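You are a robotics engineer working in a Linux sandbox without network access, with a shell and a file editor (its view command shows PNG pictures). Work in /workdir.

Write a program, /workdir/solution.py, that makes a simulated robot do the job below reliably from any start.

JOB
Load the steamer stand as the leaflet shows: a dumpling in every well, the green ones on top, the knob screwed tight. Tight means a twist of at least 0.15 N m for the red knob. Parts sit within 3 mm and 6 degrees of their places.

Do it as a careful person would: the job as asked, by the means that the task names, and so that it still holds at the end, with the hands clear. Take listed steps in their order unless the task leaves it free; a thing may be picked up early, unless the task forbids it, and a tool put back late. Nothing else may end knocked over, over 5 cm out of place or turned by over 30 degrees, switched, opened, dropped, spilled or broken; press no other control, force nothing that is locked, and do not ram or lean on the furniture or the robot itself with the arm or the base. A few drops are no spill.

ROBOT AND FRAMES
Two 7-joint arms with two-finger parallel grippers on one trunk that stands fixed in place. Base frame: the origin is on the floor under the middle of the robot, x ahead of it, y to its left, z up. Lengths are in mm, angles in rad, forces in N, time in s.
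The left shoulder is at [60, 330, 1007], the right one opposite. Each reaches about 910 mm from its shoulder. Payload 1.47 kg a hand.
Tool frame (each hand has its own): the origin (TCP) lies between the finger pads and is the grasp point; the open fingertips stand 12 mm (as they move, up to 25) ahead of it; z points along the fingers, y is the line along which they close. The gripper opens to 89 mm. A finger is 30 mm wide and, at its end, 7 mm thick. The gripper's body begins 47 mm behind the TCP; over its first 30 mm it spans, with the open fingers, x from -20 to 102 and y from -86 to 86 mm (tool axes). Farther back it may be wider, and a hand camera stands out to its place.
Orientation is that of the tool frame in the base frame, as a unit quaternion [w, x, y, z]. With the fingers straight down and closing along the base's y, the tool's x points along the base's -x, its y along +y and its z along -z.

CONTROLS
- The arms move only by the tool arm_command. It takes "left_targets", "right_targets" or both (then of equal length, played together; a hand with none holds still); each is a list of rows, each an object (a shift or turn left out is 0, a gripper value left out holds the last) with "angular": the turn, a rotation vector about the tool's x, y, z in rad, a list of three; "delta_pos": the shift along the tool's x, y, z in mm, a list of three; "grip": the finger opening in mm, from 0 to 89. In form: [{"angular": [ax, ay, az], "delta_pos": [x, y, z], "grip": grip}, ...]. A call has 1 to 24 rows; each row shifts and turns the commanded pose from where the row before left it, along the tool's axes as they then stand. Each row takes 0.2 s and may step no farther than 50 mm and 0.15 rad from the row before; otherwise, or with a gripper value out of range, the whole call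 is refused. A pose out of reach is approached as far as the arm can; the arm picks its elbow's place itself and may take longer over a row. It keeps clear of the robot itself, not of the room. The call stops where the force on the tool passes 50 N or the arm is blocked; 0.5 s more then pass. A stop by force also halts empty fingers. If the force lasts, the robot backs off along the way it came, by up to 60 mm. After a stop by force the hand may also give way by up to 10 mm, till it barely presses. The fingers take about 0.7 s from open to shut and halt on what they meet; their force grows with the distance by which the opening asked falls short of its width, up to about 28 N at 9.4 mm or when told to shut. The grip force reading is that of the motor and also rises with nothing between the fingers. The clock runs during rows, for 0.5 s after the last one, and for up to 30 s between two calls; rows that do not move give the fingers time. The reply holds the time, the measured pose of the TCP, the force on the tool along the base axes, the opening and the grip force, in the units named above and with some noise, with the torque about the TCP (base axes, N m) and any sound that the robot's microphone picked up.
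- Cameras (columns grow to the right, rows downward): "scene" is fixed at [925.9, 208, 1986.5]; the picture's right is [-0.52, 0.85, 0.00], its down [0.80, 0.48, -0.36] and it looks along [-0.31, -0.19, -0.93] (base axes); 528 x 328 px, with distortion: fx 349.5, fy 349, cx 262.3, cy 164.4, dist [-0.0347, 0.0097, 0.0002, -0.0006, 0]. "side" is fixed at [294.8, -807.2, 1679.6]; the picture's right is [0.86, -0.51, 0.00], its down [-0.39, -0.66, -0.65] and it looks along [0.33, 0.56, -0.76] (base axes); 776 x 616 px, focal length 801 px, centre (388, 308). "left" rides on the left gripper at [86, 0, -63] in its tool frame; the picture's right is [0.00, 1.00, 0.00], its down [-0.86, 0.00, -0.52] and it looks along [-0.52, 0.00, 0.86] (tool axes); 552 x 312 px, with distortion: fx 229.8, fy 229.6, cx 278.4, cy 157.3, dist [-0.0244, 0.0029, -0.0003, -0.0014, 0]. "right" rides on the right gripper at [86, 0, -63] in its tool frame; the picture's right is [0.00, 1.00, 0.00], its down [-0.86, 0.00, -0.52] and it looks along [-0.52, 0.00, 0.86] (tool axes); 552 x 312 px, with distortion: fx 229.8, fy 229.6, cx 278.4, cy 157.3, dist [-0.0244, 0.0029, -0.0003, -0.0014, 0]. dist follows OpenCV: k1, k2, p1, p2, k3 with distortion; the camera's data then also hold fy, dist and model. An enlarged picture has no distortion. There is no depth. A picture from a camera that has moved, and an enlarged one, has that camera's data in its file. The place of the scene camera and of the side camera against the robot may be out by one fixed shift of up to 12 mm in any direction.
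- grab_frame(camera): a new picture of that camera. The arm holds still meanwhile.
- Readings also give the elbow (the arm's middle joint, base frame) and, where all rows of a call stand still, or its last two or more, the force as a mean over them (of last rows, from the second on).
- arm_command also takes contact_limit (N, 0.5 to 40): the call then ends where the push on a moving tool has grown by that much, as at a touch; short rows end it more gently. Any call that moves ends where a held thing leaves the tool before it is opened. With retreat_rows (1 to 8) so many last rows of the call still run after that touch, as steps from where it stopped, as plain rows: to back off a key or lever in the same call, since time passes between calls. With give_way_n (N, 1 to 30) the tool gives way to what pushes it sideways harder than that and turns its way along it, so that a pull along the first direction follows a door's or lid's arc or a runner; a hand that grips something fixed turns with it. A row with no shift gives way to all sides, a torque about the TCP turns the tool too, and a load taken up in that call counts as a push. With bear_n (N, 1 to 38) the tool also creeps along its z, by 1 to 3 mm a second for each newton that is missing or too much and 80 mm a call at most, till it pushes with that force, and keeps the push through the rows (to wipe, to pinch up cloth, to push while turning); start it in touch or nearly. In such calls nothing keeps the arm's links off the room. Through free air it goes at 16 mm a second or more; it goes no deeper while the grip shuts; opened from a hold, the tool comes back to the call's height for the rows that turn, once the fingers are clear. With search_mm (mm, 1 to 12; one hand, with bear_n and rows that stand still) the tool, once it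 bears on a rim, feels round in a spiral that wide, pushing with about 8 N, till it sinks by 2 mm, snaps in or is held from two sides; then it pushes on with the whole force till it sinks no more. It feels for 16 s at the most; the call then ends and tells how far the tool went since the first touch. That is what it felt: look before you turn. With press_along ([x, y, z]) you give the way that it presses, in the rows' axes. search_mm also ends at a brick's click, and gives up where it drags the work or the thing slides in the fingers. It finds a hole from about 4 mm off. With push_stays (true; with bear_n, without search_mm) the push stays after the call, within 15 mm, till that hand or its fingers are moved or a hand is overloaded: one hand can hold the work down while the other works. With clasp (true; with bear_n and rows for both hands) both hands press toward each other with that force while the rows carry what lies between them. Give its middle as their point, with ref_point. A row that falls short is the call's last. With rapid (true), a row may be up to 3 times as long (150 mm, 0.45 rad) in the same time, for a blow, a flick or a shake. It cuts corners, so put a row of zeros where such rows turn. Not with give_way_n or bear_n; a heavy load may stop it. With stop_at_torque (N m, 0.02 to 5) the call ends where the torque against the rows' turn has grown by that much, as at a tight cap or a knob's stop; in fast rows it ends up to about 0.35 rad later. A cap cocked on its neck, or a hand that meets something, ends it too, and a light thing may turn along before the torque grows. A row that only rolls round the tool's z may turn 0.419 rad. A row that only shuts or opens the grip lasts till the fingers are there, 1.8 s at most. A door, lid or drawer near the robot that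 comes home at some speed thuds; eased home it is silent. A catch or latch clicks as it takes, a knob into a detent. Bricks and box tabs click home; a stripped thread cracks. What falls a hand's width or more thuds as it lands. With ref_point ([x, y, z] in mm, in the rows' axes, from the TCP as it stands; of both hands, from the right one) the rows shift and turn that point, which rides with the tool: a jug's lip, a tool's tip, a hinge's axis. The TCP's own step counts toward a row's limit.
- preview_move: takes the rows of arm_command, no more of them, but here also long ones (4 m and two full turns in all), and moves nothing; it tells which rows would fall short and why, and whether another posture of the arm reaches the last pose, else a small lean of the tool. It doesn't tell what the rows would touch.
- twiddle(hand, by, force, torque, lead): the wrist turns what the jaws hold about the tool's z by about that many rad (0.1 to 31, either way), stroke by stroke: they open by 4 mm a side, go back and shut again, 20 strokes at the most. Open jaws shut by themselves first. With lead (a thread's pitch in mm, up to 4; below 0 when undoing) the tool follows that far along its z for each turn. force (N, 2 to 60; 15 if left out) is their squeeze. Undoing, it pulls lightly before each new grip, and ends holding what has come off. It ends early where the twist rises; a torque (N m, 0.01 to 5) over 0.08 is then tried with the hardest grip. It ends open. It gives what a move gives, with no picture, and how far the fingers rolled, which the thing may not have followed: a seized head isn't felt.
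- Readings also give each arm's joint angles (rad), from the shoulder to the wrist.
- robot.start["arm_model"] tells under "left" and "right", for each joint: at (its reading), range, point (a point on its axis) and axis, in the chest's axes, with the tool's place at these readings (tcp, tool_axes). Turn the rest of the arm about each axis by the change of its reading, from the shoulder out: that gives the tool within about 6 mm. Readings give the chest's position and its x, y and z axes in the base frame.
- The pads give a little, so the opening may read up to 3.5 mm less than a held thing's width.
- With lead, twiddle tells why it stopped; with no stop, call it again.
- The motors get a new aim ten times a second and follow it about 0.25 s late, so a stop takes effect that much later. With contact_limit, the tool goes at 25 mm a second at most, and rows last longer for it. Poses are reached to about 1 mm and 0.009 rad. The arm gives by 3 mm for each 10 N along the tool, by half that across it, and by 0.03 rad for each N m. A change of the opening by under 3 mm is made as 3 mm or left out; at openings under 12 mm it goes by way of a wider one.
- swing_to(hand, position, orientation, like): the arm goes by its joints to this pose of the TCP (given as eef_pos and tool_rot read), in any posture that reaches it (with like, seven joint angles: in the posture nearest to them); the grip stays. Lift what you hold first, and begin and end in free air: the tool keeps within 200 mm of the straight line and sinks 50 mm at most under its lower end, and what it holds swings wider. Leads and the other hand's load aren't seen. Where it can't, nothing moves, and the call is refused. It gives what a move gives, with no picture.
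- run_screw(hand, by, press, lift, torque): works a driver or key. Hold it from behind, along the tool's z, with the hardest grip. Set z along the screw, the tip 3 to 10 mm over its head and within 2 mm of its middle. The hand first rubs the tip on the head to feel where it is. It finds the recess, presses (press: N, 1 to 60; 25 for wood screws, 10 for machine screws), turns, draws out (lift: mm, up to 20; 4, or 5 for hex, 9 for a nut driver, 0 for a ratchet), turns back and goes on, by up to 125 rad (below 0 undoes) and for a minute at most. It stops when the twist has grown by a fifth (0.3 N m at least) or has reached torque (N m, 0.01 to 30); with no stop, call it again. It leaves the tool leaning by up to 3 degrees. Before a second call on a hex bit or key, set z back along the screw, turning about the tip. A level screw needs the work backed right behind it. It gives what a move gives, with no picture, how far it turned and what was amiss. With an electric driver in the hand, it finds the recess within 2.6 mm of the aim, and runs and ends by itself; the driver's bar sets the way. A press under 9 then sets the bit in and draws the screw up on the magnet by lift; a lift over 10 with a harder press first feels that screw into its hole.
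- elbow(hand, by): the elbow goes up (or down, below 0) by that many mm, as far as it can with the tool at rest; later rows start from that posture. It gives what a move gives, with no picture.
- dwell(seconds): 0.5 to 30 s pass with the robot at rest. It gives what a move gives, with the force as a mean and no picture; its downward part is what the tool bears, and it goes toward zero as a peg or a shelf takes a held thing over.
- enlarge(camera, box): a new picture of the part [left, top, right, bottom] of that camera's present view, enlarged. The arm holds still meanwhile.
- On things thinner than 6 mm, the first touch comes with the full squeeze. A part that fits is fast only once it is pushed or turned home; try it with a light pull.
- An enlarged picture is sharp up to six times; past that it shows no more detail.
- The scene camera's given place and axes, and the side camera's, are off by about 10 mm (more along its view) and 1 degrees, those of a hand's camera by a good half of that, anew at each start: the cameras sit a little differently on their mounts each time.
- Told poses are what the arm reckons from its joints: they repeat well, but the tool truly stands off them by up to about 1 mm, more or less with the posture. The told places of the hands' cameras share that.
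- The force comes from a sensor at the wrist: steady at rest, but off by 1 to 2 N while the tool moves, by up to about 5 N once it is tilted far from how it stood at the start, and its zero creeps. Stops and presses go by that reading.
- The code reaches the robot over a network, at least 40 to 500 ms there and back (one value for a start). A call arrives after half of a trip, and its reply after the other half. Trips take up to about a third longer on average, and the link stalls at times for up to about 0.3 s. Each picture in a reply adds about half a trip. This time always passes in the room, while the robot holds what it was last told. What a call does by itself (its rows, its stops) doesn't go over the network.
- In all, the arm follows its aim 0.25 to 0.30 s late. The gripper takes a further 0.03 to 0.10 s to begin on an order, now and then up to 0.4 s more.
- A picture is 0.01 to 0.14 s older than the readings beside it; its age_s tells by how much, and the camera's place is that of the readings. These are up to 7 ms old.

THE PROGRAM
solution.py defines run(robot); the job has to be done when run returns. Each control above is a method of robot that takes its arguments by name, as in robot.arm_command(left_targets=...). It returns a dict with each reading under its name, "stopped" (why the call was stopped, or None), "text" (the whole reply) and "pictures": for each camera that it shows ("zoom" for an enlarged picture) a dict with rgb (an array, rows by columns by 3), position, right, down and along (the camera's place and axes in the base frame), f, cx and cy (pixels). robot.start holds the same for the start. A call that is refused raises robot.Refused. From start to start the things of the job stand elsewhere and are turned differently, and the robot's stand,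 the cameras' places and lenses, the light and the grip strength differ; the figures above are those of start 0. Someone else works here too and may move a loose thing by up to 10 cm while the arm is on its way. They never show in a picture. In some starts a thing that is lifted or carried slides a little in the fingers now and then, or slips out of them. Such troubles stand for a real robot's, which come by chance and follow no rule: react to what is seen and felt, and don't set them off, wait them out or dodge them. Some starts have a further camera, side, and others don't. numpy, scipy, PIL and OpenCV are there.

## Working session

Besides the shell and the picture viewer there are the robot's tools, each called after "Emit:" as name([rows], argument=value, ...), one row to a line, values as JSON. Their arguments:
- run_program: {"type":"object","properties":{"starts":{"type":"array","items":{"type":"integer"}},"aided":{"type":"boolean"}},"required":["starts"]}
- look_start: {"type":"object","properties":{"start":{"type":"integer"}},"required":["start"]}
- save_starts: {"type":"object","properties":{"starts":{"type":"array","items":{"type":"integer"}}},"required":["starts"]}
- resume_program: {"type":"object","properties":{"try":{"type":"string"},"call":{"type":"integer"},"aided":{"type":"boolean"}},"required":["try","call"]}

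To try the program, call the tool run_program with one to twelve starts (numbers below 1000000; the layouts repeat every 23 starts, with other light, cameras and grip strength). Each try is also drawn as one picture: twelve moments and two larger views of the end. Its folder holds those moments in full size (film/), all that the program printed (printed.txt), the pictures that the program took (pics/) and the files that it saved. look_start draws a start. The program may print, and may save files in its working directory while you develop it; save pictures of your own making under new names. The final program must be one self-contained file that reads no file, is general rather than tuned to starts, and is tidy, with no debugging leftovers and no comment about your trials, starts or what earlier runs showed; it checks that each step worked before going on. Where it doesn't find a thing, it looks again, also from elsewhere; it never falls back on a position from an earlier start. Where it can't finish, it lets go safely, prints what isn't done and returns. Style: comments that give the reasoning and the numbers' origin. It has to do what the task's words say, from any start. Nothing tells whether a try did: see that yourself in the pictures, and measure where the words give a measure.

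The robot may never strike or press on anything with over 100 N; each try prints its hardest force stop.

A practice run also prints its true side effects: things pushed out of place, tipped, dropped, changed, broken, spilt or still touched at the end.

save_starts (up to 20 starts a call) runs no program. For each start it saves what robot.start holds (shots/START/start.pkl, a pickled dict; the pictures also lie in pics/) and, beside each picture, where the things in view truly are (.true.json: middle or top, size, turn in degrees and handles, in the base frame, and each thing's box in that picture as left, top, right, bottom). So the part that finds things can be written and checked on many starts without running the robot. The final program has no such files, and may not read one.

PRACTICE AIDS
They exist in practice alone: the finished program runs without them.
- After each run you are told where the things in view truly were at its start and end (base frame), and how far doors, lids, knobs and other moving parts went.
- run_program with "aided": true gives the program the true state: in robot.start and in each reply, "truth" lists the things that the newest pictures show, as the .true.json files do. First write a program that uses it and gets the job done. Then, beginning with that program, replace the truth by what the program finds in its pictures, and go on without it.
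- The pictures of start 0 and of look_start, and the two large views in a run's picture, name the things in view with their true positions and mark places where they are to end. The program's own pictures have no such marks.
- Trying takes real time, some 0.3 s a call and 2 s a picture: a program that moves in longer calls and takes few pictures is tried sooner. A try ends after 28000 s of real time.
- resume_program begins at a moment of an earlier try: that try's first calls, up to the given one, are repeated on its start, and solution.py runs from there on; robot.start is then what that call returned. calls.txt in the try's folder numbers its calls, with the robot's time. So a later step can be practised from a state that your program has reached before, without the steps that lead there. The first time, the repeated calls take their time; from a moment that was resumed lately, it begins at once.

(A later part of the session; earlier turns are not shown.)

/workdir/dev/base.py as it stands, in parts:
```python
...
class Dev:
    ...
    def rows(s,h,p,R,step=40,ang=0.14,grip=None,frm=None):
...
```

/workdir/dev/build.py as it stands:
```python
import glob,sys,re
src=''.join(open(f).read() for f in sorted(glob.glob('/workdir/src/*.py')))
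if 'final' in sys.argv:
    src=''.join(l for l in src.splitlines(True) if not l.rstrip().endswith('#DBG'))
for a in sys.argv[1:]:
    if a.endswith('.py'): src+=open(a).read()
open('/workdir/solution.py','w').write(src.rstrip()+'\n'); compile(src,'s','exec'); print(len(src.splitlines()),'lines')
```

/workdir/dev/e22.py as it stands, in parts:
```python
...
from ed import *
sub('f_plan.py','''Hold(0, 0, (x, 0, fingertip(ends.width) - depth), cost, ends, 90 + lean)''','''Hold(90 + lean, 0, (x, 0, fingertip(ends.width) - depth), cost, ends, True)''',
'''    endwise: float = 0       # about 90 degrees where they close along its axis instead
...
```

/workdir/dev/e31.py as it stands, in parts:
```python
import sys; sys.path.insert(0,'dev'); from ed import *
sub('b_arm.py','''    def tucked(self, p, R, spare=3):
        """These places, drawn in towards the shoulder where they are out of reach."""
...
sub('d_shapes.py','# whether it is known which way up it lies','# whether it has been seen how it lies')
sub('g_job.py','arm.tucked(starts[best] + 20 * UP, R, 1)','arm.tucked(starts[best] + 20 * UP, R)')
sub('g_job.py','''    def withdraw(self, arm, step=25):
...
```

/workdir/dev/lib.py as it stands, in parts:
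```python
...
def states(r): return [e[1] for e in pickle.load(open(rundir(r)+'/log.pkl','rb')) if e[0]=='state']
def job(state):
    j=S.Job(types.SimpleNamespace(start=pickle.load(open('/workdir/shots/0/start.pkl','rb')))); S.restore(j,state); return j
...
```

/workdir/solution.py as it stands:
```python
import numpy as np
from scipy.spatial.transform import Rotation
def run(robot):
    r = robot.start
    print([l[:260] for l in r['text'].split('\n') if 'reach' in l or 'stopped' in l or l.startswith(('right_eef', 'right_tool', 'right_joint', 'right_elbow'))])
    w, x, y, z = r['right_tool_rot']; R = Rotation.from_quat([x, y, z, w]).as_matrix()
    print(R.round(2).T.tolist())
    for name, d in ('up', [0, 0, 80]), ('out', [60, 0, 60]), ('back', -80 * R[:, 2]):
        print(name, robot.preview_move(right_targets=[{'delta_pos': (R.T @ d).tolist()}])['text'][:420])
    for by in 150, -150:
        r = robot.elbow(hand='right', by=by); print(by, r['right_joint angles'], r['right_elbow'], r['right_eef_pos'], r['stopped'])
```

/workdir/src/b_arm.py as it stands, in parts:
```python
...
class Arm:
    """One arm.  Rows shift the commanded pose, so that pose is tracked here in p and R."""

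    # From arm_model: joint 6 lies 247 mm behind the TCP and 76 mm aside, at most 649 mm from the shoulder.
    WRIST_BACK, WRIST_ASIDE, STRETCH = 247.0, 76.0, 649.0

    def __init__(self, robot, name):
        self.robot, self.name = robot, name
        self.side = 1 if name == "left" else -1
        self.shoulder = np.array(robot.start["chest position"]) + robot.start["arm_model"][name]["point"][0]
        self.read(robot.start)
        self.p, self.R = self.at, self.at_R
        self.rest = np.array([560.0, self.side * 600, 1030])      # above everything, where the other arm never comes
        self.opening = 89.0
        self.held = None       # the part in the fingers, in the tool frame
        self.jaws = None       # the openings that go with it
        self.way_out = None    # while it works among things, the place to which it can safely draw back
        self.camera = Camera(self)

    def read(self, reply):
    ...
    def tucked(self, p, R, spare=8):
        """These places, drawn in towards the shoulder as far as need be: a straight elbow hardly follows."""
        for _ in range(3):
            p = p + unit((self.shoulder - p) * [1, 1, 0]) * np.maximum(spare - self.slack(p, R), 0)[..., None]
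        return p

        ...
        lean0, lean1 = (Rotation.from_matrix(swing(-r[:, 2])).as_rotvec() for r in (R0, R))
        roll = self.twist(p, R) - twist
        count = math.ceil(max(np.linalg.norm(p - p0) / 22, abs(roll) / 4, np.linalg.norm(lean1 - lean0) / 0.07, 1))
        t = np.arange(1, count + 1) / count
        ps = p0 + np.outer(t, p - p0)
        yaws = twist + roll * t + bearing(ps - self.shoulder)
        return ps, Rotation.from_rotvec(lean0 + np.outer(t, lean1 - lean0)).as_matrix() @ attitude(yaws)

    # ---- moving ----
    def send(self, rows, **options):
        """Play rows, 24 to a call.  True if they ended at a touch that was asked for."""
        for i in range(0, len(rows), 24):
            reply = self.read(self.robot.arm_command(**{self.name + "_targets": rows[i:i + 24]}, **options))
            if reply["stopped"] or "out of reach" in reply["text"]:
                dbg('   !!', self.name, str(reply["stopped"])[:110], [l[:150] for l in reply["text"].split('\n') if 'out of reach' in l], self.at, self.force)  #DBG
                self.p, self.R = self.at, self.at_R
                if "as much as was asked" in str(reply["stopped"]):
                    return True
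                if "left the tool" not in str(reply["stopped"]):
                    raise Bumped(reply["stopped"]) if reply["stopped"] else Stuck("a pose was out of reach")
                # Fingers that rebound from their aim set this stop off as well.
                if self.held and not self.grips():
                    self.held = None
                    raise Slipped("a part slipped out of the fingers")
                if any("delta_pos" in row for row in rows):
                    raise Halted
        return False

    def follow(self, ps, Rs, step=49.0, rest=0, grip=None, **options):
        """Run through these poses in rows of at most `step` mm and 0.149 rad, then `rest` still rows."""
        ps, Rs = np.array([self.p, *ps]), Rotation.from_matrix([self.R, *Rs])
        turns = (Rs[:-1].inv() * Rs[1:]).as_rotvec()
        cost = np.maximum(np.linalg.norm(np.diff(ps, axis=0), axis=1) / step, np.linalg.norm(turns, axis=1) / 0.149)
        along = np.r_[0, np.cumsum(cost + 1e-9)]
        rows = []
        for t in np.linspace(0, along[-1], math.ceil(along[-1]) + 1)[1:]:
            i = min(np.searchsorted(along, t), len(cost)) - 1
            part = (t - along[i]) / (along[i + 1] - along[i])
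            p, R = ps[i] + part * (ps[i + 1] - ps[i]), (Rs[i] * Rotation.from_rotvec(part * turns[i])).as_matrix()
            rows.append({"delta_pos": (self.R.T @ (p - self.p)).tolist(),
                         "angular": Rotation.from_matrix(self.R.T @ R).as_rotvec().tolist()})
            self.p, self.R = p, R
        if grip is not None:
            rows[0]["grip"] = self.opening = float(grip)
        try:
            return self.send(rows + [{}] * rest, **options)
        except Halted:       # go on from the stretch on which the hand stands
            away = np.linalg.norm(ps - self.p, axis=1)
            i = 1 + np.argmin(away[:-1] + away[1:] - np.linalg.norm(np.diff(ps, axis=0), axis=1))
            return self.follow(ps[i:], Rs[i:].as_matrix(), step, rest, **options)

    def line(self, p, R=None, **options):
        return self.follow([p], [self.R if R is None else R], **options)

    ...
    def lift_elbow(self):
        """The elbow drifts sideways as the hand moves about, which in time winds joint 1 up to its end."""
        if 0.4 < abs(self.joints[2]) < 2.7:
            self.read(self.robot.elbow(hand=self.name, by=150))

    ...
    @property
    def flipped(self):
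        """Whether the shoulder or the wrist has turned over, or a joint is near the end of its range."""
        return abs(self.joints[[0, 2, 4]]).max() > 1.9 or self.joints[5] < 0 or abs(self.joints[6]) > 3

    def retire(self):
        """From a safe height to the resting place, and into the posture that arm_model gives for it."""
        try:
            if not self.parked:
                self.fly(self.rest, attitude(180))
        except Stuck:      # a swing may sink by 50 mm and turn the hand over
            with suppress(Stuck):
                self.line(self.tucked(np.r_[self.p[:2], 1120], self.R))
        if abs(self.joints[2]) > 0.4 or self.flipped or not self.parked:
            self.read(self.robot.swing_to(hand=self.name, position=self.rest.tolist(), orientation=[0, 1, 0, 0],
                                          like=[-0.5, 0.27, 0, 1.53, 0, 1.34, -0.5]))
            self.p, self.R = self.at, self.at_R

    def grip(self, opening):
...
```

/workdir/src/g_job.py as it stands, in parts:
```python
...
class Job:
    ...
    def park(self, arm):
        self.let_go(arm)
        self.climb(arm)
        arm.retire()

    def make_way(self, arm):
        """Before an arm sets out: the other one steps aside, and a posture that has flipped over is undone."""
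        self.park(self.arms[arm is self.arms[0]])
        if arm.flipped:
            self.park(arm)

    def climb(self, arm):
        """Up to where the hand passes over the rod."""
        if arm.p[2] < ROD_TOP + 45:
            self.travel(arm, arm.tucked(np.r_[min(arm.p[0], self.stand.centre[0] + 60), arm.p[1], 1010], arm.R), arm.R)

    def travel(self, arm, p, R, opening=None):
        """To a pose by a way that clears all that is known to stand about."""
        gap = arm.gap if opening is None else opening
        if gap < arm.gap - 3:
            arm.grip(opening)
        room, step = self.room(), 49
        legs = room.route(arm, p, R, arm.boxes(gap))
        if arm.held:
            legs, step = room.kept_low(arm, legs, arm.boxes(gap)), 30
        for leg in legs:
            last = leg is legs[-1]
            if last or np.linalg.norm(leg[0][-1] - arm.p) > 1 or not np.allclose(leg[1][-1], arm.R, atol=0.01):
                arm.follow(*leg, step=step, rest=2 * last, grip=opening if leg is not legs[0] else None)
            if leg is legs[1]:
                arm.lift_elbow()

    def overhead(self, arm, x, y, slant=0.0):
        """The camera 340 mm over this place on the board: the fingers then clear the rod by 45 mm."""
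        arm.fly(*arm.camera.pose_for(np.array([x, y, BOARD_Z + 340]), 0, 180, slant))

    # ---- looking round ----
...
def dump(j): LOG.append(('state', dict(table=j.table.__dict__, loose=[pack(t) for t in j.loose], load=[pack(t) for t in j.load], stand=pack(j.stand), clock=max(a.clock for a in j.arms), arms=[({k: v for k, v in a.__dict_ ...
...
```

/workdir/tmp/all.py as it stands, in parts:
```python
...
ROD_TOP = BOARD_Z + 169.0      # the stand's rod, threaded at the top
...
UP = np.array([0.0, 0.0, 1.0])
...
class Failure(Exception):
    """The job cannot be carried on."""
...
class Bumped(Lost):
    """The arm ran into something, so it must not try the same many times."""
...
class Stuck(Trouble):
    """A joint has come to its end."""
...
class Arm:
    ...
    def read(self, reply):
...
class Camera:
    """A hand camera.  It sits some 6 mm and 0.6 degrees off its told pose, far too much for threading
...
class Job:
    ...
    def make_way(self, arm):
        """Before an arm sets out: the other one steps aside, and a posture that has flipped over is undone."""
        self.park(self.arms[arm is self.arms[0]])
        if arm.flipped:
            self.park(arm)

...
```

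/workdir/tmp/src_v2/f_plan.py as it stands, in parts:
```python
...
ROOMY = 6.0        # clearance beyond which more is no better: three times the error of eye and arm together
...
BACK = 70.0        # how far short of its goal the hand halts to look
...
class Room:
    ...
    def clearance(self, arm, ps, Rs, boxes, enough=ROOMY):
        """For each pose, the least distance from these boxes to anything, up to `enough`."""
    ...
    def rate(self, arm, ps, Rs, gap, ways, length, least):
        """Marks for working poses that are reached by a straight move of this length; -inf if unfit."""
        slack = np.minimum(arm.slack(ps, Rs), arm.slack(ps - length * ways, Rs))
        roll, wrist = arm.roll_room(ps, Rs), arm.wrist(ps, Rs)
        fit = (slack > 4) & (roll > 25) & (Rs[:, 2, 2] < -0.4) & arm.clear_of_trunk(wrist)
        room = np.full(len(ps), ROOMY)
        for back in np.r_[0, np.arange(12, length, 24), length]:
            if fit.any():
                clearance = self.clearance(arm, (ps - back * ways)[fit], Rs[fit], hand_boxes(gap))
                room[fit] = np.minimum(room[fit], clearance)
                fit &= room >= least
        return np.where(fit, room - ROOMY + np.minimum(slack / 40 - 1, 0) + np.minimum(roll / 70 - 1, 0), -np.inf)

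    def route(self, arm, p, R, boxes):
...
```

```bash
cd /workdir && cp -r src tmp/src_v3 && cat > dev/e32.py <<'E'
import sys; sys.path.insert(0,'dev'); from ed import *
sub('b_arm.py','''        self.camera = Camera(self)
''','''        self.jammed = False    # whether it has fallen short of a pose since it last took up its usual posture
        self.dead_ends = []    # the poses that it set out for in vain
        self.camera = Camera(self)
''')
sub('b_arm.py','''    # ---- moving ----
''','''    def row(self, p, R):
        return {"delta_pos": (self.R.T @ (p - self.p)).tolist(),
                "angular": Rotation.from_matrix(self.R.T @ R).as_rotvec().tolist()}

    def reaches(self, p, R):
        """Whether it can go straight to a pose from its present posture."""
        return "fall short" not in self.robot.preview_move(**{self.name + "_targets": [self.row(p, R)]})["text"]

    # ---- moving ----
''')
sub('b_arm.py','''            rows.append({"delta_pos": (self.R.T @ (p - self.p)).tolist(),
                         "angular": Rotation.from_matrix(self.R.T @ R).as_rotvec().tolist()})
''','''            rows.append(self.row(p, R))
''')
sub('b_arm.py','''                if "as much as was asked" in str(reply["stopped"]):
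                    return True
                if "left the tool" not in str(reply["stopped"]):
                    raise Bumped(reply["stopped"]) if reply["stopped"] else Stuck("a pose was out of reach")
''','''                if not reply["stopped"]:
                    self.jammed = True
                    raise Stuck("a pose was out of reach")
                if "as much as was asked" in str(reply["stopped"]):
                    return True
                if "left the tool" not in str(reply["stopped"]):
                    raise Bumped(reply["stopped"])
''')
sub('b_arm.py','''    def flipped(self):
        """Whether the shoulder or the wrist has turned over, or a joint is near the end of its range."""
        return abs(self.joints[[0, 2, 4]]).max() > 1.9 or self.joints[5] < 0 or abs(self.joints[6]) > 3
''','''    def cramped(self):
        """Whether the shoulder or the wrist has turned over, or a joint is near the end of its range."""
        return self.jammed or abs(self.joints[[0, 2, 4]]).max() > 1.9 or self.joints[5] < 0 or abs(self.joints[6]) > 3
''')
sub('b_arm.py','or self.flipped or not self.parked:','or self.cramped or not self.parked:')
sub('b_arm.py','''1.34, -0.5]))
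            self.p, self.R = self.at, self.at_R
''','''1.34, -0.5]))
            self.p, self.R, self.jammed = self.at, self.at_R, False
''')
sub('b_arm.py','''        except Stuck:      # a swing may sink by 50 mm and turn the hand over
            with suppress(Stuck):
                self.line(self.tucked(np.r_[self.p[:2], 1120], self.R))
''','''        except Stuck:
            with suppress(Stuck):
                self.line(self.tucked(np.r_[self.p[:2], self.SWING_HEIGHT], self.R))
''')
sub('b_arm.py','''247.0, 76.0, 649.0
''','''247.0, 76.0, 649.0
    SWING_HEIGHT = 1120.0      # a swing may sink by 50 mm and turn the hand over, and has to miss the rod
''')
sub('g_job.py','''        """Before an arm sets out: the other one steps aside, and a posture that has flipped over is undone."""
        self.park(self.arms[arm is self.arms[0]])
        if arm.flipped:
''','''        """Before an arm sets out: the other one steps aside, and a cramped posture is undone."""
        self.park(self.arms[arm is self.arms[0]])
        if arm.cramped:
''')
sub('g_job.py','''            self.travel(arm, arm.tucked(np.r_[min(arm.p[0], self.stand.centre[0] + 60), arm.p[1], 1010], arm.R), arm.R)
''','''            over = np.r_[min(arm.p[0], self.stand.centre[0] + 60), arm.p[1], 1010]
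            try:
                self.travel(arm, arm.tucked(over, arm.R), arm.R)
            except Stuck:
                self.wriggle(arm)

    def wriggle(self, arm):
        """With a joint at its end, gain height by whatever small shifts and turns the arm can still make."""
        room, boxes, t = self.room(), arm.boxes(arm.gap), np.linspace(0, 1, 9)[:, None]
        for _ in range(100):
            # Mostly a roll, since joint 7 is the one with the least to spare.
            shift, spin = self.rng.normal(35 * UP, (20, 20, 10)), self.rng.normal(0, (0.12, 0.12, 0.4))
            ps, Rs = arm.p + t * shift, arm.R @ Rotation.from_rotvec(t * spin).as_matrix()
            free = room.clearance(arm, ps, Rs, boxes, 12)
            if free.min() > free[0] - 1 and Rs[-1, 2, 2] < max(arm.R[2, 2], -0.7) and arm.reaches(ps[-1], Rs[-1]):
                with suppress(Stuck):
                    arm.follow(ps, Rs, step=25)
            if arm.p[2] > arm.SWING_HEIGHT - 35:
                return
        if arm.p[2] < ROD_TOP + 45:
            raise Stuck(f"the {arm.name} arm can't get free")
''')
sub('g_job.py','''        for leg in legs:
            last = leg is legs[-1]
            if last or np.linalg.norm(leg[0][-1] - arm.p) > 1 or not np.allclose(leg[1][-1], arm.R, atol=0.01):
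                arm.follow(*leg, step=step, rest=2 * last, grip=opening if leg is not legs[0] else None)
            if leg is legs[1]:
                arm.lift_elbow()
''','''        try:
            for leg in legs:
                last = leg is legs[-1]
                if last or np.linalg.norm(leg[0][-1] - arm.p) > 1 or not np.allclose(leg[1][-1], arm.R, atol=0.01):
                    arm.follow(*leg, step=step, rest=2 * last, grip=opening if leg is not legs[0] else None)
                if leg is legs[1]:
                    arm.lift_elbow()
        except Stuck:
            arm.dead_ends.append((p, R))
            raise
''')
sub('f_plan.py','''        return np.where(fit, room - ROOMY + np.minimum(slack / 40 - 1, 0) + np.minimum(roll / 70 - 1, 0), -np.inf)
''','''        marks = room - ROOMY + np.minimum(slack / 40 - 1, 0) + np.minimum(roll / 70 - 1, 0)
        for p, R in arm.dead_ends:       # what lies within an approach's length and 30 degrees of one is shunned
            marks -= 2 * ((np.linalg.norm(ps - p, axis=1) < 2 * BACK) & ((Rs * R).sum((1, 2)) > 2.73))
        return np.where(fit, marks, -np.inf)
''')
E
python3 dev/e32.py; grep -n "flipped" src/*.py; grep -n "restore" src/g_job.py | cut -c1-140; python3 - <<'E'
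import sys; sys.path.insert(0,'dev')
from lib import *
st=[s for s in states('035_start107') if len(s['load'])==11][0]
print([(t['kind'][:5],t['centre'].round().tolist()) for t in st['load'][-3:]+st['loose']]); pickle.dump(st,open('tmp/state.pkl','wb'))
j=job(st); print(len(j.room().points))
E
```

```text
818:        if restore(self): self.stale = False  #DBG
858:def restore(j, d=None):  #DBG
[('wheat', [658.0, -32.0, 867.0]), ('wheat', [658.0, -91.0, 868.0]), ('wheat', [596.0, -31.0, 867.0]), ('plate', [690.0, 473.0, 778.0]), ('knob', [698.0, -171.0, 784.0]), ('short', [543.0, -201.0, 780.0]), ('green', [712.0, -485.0, 784.0]), ('long ', [500.0, 82.0, 788.0]), ('green', [604.0, -319.0, 789.0]), ('green', [536.0, -387.0, 784.0]), ('green', [536.0, -460.0, 784.0]), ('wheat', [518.0, -530.0, 784.0])]
24570
```

```bash
cd /workdir && cat > dev/hook2.py <<'E'

_recover, _follow = Job.recover, Arm.follow
def _f(self, *a, **k):
    try: return _follow(self, *a, **k)
    finally: dbg('      at', self.name, self.at, self.joints)
def _r(self):
    Job.recover = _recover
    reply = self.robot.dwell(seconds=0.5)
    for arm in self.arms: arm.read(reply); arm.p, arm.R, arm.way_out, arm.opening = arm.at, arm.at_R, None, arm.gap
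    Arm.follow = _f
    self.make_way(self.arms[1]); dbg('free', self.arms[1].at, self.arms[1].joints, self.arms[1].jammed)
    raise Failure("probe ends")
Job.recover = _r
E
python3 dev/build.py dev/hook2.py
```

```text
2308 lines
```

Emit:
resume_program(try="052_start222", call=409)

```text
start 222: the program ran to its end; ended at 628 s after 20 calls; force stops 0; side effects: none; picture: runs/055_start222/film.png
truly, at the start (base frame, mm): steamer stand middle [628.0, -60.0, 853.0], turned -90.0 degrees; short spacer middle [543.0, -200.0, 780.0], turned -49.0 degrees; steamer plate middle [689.0, 474.0, 777.0], turned 81.0 degrees; wheat dumpling middle [726.0, -320.0, 783.0], turned 46.0 degrees; wheat dumpling middle [609.0, -391.0, 783.0], turned 71.0 degrees; wheat dumpling middle [537.0, -251.0, 783.0], turned 104.0 degrees; wheat dumpling middle [698.0, -386.0, 783.0], turned -99.0 degrees; long spacer middle [499.0, 83.0, 788.0], turned -37.0 degrees; steamer plate middle [566.0, 252.0, 777.0], turned -70.0 degrees; wheat dumpling middle [518.0, -531.0, 779.0], turned 102.0 degrees; wheat dumpling middle [540.0, -320.0, 783.0], turned -154.0 degrees; wheat dumpling middle [514.0, -93.0, 783.0], turned 7.0 degrees; wheat dumpling middle [636.0, -234.0, 783.0], turned 13.0 degrees; long spacer middle [653.0, -170.0, 788.0], turned -90.0 degrees; steamer plate middle [650.0, 104.0, 777.0], turned -50.0 degrees; spinach dumpling middle [536.0, -386.0, 783.0], turned -81.0 degrees
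truly, at the end (base frame, mm): steamer stand middle [628.0, -60.0, 853.0], turned -90.0 degrees; short spacer middle [543.0, -200.0, 780.0], turned -49.0 degrees; steamer plate middle [689.0, 474.0, 777.0], turned 81.0 degrees; wheat dumpling middle [658.0, -89.0, 867.0], turned 71.0 degrees; wheat dumpling middle [598.0, -29.0, 867.0], turned 110.0 degrees; wheat dumpling middle [659.0, -29.0, 867.0], turned -74.0 degrees; long spacer middle [499.0, 83.0, 788.0], turned -37.0 degrees; steamer plate middle [629.0, -60.0, 857.0], turned -90.0 degrees; wheat dumpling middle [518.0, -531.0, 779.0], turned 101.0 degrees; wheat dumpling middle [598.0, -90.0, 822.0], turned -163.0 degrees; wheat dumpling middle [659.0, -90.0, 821.0], turned 38.0 degrees; steamer plate middle [628.0, -60.0, 811.0], turned -90.0 degrees; spinach dumpling middle [536.0, -386.0, 783.0], turned -81.0 degrees; spinach dumpling middle [712.0, -484.0, 783.0], turned -65.0 degrees; spinach dumpling middle [605.0, -317.0, 783.0], turned -39.0 degrees; spinach dumpling middle [536.0, -459.0, 783.0], turned 73.0 degrees
Not finished: probe ends.
Still to go on: wheat dumpling, long spacer, plate, green dumpling, green dumpling, green dumpling, green dumpling, short spacer, knob.
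real 15
```

```bash
cd /workdir && cut -c1-200 runs/055_start222/dbg.txt | tail -24; sed -n '410,$p' runs/055_start222/calls.txt | awk '{printf "%s ", substr($4,1,3)}'
```

```text
   !! right None ['right hand out of reach, approached as far as the arm can: row 1 (row 1: joint 7 at its end (1 is at the shoulder); short by 21.0 mm and 0.035 rad)'] [ 484.5 -489.3  867.6] [-0.2  0
      at right [ 484.5 -489.3  867.6] [-0.64  0.24  0.74  2.45  1.58 -0.68 -3.06]
      at right [ 471.1 -491.6  910.8] [-0.77  0.35  0.91  2.12  2.03 -0.98 -2.97]
      at right [ 498.7 -475.5  948.8] [-0.72  0.18  0.85  2.14  2.07 -0.81 -2.22]
      at right [ 534.2 -450.3  986.4] [-0.5   0.38  0.81  1.9   1.96 -1.16 -1.89]
      at right [ 509.  -441.5 1026.4] [-0.64  0.33  0.92  1.74  2.21 -1.25 -2.43]
      at right [ 500.1 -465.5 1078.9] [-0.71  0.24  0.93  1.7   2.22 -1.28 -2.64]
      at right [ 520.8 -477.  1131.5] [-0.47  0.47  0.82  1.32  2.03 -1.61 -2.35]
   !! right None ['right hand out of reach, approached as far as the arm can: row 5 (row 5: joint 6, 7 at its end (1 is at the shoulder); short by 22.0 mm and 0.122 rad)'] [ 542.6 -549.4 1071. ] [-0.2
      at right [ 542.6 -549.4 1071. ] [-0.52  0.79  0.7   0.72  2.34 -1.65 -3.06]
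   !! right None ['right hand out of reach, approached as far as the arm can: row 1 (row 1: joint 6, 7 at its end (1 is at the shoulder); short by 22.0 mm and 0.0 rad)'] [ 543.  -548.  1074.6] [ 0.1 -
      at right [ 543.  -548.  1074.6] [-0.51  0.8   0.7   0.69  2.33 -1.67 -3.07]
free [ 560.3 -600.5 1029.9] [-0.56  0.32  0.08  1.45 -0.02  1.37 -0.48] False
dwe arm pre pre pre pre arm pre arm pre arm pre arm pre arm pre arm arm arm swi 
```

```bash
cd /workdir && python3 dev/build.py final && cp solution.py tmp/final_v4.py && python3 -m py_compile solution.py && wc solution.py && awk 'length>120' solution.py | wc -l && grep -n -i -E "dbg|pickle|open\(|\.pkl|truth|hook" solution.py | head; cp -r src tmp/src_v4; diff tmp/final_v3.py solution.py | head -300
```

```text
2227 lines
  2227  15099 118363 solution.py
0
1036:    def is_open(self, view, point):
1063:                    if view.holds(uv, 11 * scale) and (floors[0] > BOARD_Z or self.is_open(view, point)):
157a158
>     SWING_HEIGHT = 1120.0      # a swing may sink by 50 mm and turn the hand over, and has to miss the rod
169a171,172
>         self.jammed = False    # whether it has fallen short of a pose since it last took up its usual posture
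>         self.dead_ends = []    # the poses that it set out for in vain
226a230,237
>     def row(self, p, R):
>         return {"delta_pos": (self.R.T @ (p - self.p)).tolist(),
>                 "angular": Rotation.from_matrix(self.R.T @ R).as_rotvec().tolist()}
> 
>     def reaches(self, p, R):
>         """Whether it can go straight to a pose from its present posture."""
>         return "fall short" not in self.robot.preview_move(**{self.name + "_targets": [self.row(p, R)]})["text"]
> 
233a245,247
>                 if not reply["stopped"]:
>                     self.jammed = True
>                     raise Stuck("a pose was out of reach")
237c251
<                     raise Bumped(reply["stopped"]) if reply["stopped"] else Stuck("a pose was out of reach")
---
>                     raise Bumped(reply["stopped"])
257,258c271
<             rows.append({"delta_pos": (self.R.T @ (p - self.p)).tolist(),
<                          "angular": Rotation.from_matrix(self.R.T @ R).as_rotvec().tolist()})
---
>             rows.append(self.row(p, R))
306c319
<     def flipped(self):
---
>     def cramped(self):
308c321
<         return abs(self.joints[[0, 2, 4]]).max() > 1.9 or self.joints[5] < 0 or abs(self.joints[6]) > 3
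---
>         return self.jammed or abs(self.joints[[0, 2, 4]]).max() > 1.9 or self.joints[5] < 0 or abs(self.joints[6]) > 3
315c328
<         except Stuck:      # a swing may sink by 50 mm and turn the hand over
---
>         except Stuck:
317,318c330,331
<                 self.line(self.tucked(np.r_[self.p[:2], 1120], self.R))
<         if abs(self.joints[2]) > 0.4 or self.flipped or not self.parked:
---
>                 self.line(self.tucked(np.r_[self.p[:2], self.SWING_HEIGHT], self.R))
>         if abs(self.joints[2]) > 0.4 or self.cramped or not self.parked:
321c334
<             self.p, self.R = self.at, self.at_R
---
>             self.p, self.R, self.jammed = self.at, self.at_R, False
1251c1264,1267
<         return np.where(fit, room - ROOMY + np.minimum(slack / 40 - 1, 0) + np.minimum(roll / 70 - 1, 0), -np.inf)
---
>         marks = room - ROOMY + np.minimum(slack / 40 - 1, 0) + np.minimum(roll / 70 - 1, 0)
>         for p, R in arm.dead_ends:       # what lies within an approach's length and 30 degrees of one is shunned
>             marks -= 2 * ((np.linalg.norm(ps - p, axis=1) < 2 * BACK) & ((Rs * R).sum((1, 2)) > 2.73))
>         return np.where(fit, marks, -np.inf)
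1437c1453
<         """Before an arm sets out: the other one steps aside, and a posture that has flipped over is undone."""
---
>         """Before an arm sets out: the other one steps aside, and a cramped posture is undone."""
1439c1455
<         if arm.flipped:
---
>         if arm.cramped:
1445c1461,1481
<             self.travel(arm, arm.tucked(np.r_[min(arm.p[0], self.stand.centre[0] + 60), arm.p[1], 1010], arm.R), arm.R)
---
>             over = np.r_[min(arm.p[0], self.stand.centre[0] + 60), arm.p[1], 1010]
>             try:
>                 self.travel(arm, arm.tucked(over, arm.R), arm.R)
>             except Stuck:
>                 self.wriggle(arm)
> 
>     def wriggle(self, arm):
>         """With a joint at its end, gain height by whatever small shifts and turns the arm can still make."""
>         room, boxes, t = self.room(), arm.boxes(arm.gap), np.linspace(0, 1, 9)[:, None]
>         for _ in range(100):
>             # Mostly a roll, since joint 7 is the one with the least to spare.
>             shift, spin = self.rng.normal(35 * UP, (20, 20, 10)), self.rng.normal(0, (0.12, 0.12, 0.4))
>             ps, Rs = arm.p + t * shift, arm.R @ Rotation.from_rotvec(t * spin).as_matrix()
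>             free = room.clearance(arm, ps, Rs, boxes, 12)
>             if free.min() > free[0] - 1 and Rs[-1, 2, 2] < max(arm.R[2, 2], -0.7) and arm.reaches(ps[-1], Rs[-1]):
>                 with suppress(Stuck):
>                     arm.follow(ps, Rs, step=25)
>             if arm.p[2] > arm.SWING_HEIGHT - 35:
>                 return
>         if arm.p[2] < ROD_TOP + 45:
>             raise Stuck(f"the {arm.name} arm can't get free")
1456,1461c1492,1501
<         for leg in legs:
<             last = leg is legs[-1]
<             if last or np.linalg.norm(leg[0][-1] - arm.p) > 1 or not np.allclose(leg[1][-1], arm.R, atol=0.01):
<                 arm.follow(*leg, step=step, rest=2 * last, grip=opening if leg is not legs[0] else None)
<             if leg is legs[1]:
<                 arm.lift_elbow()
---
>         try:
>             for leg in legs:
>                 last = leg is legs[-1]
>                 if last or np.linalg.norm(leg[0][-1] - arm.p) > 1 or not np.allclose(leg[1][-1], arm.R, atol=0.01):
>                     arm.follow(*leg, step=step, rest=2 * last, grip=opening if leg is not legs[0] else None)
>                 if leg is legs[1]:
>                     arm.lift_elbow()
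>         except Stuck:
>             arm.dead_ends.append((p, R))
>             raise
```

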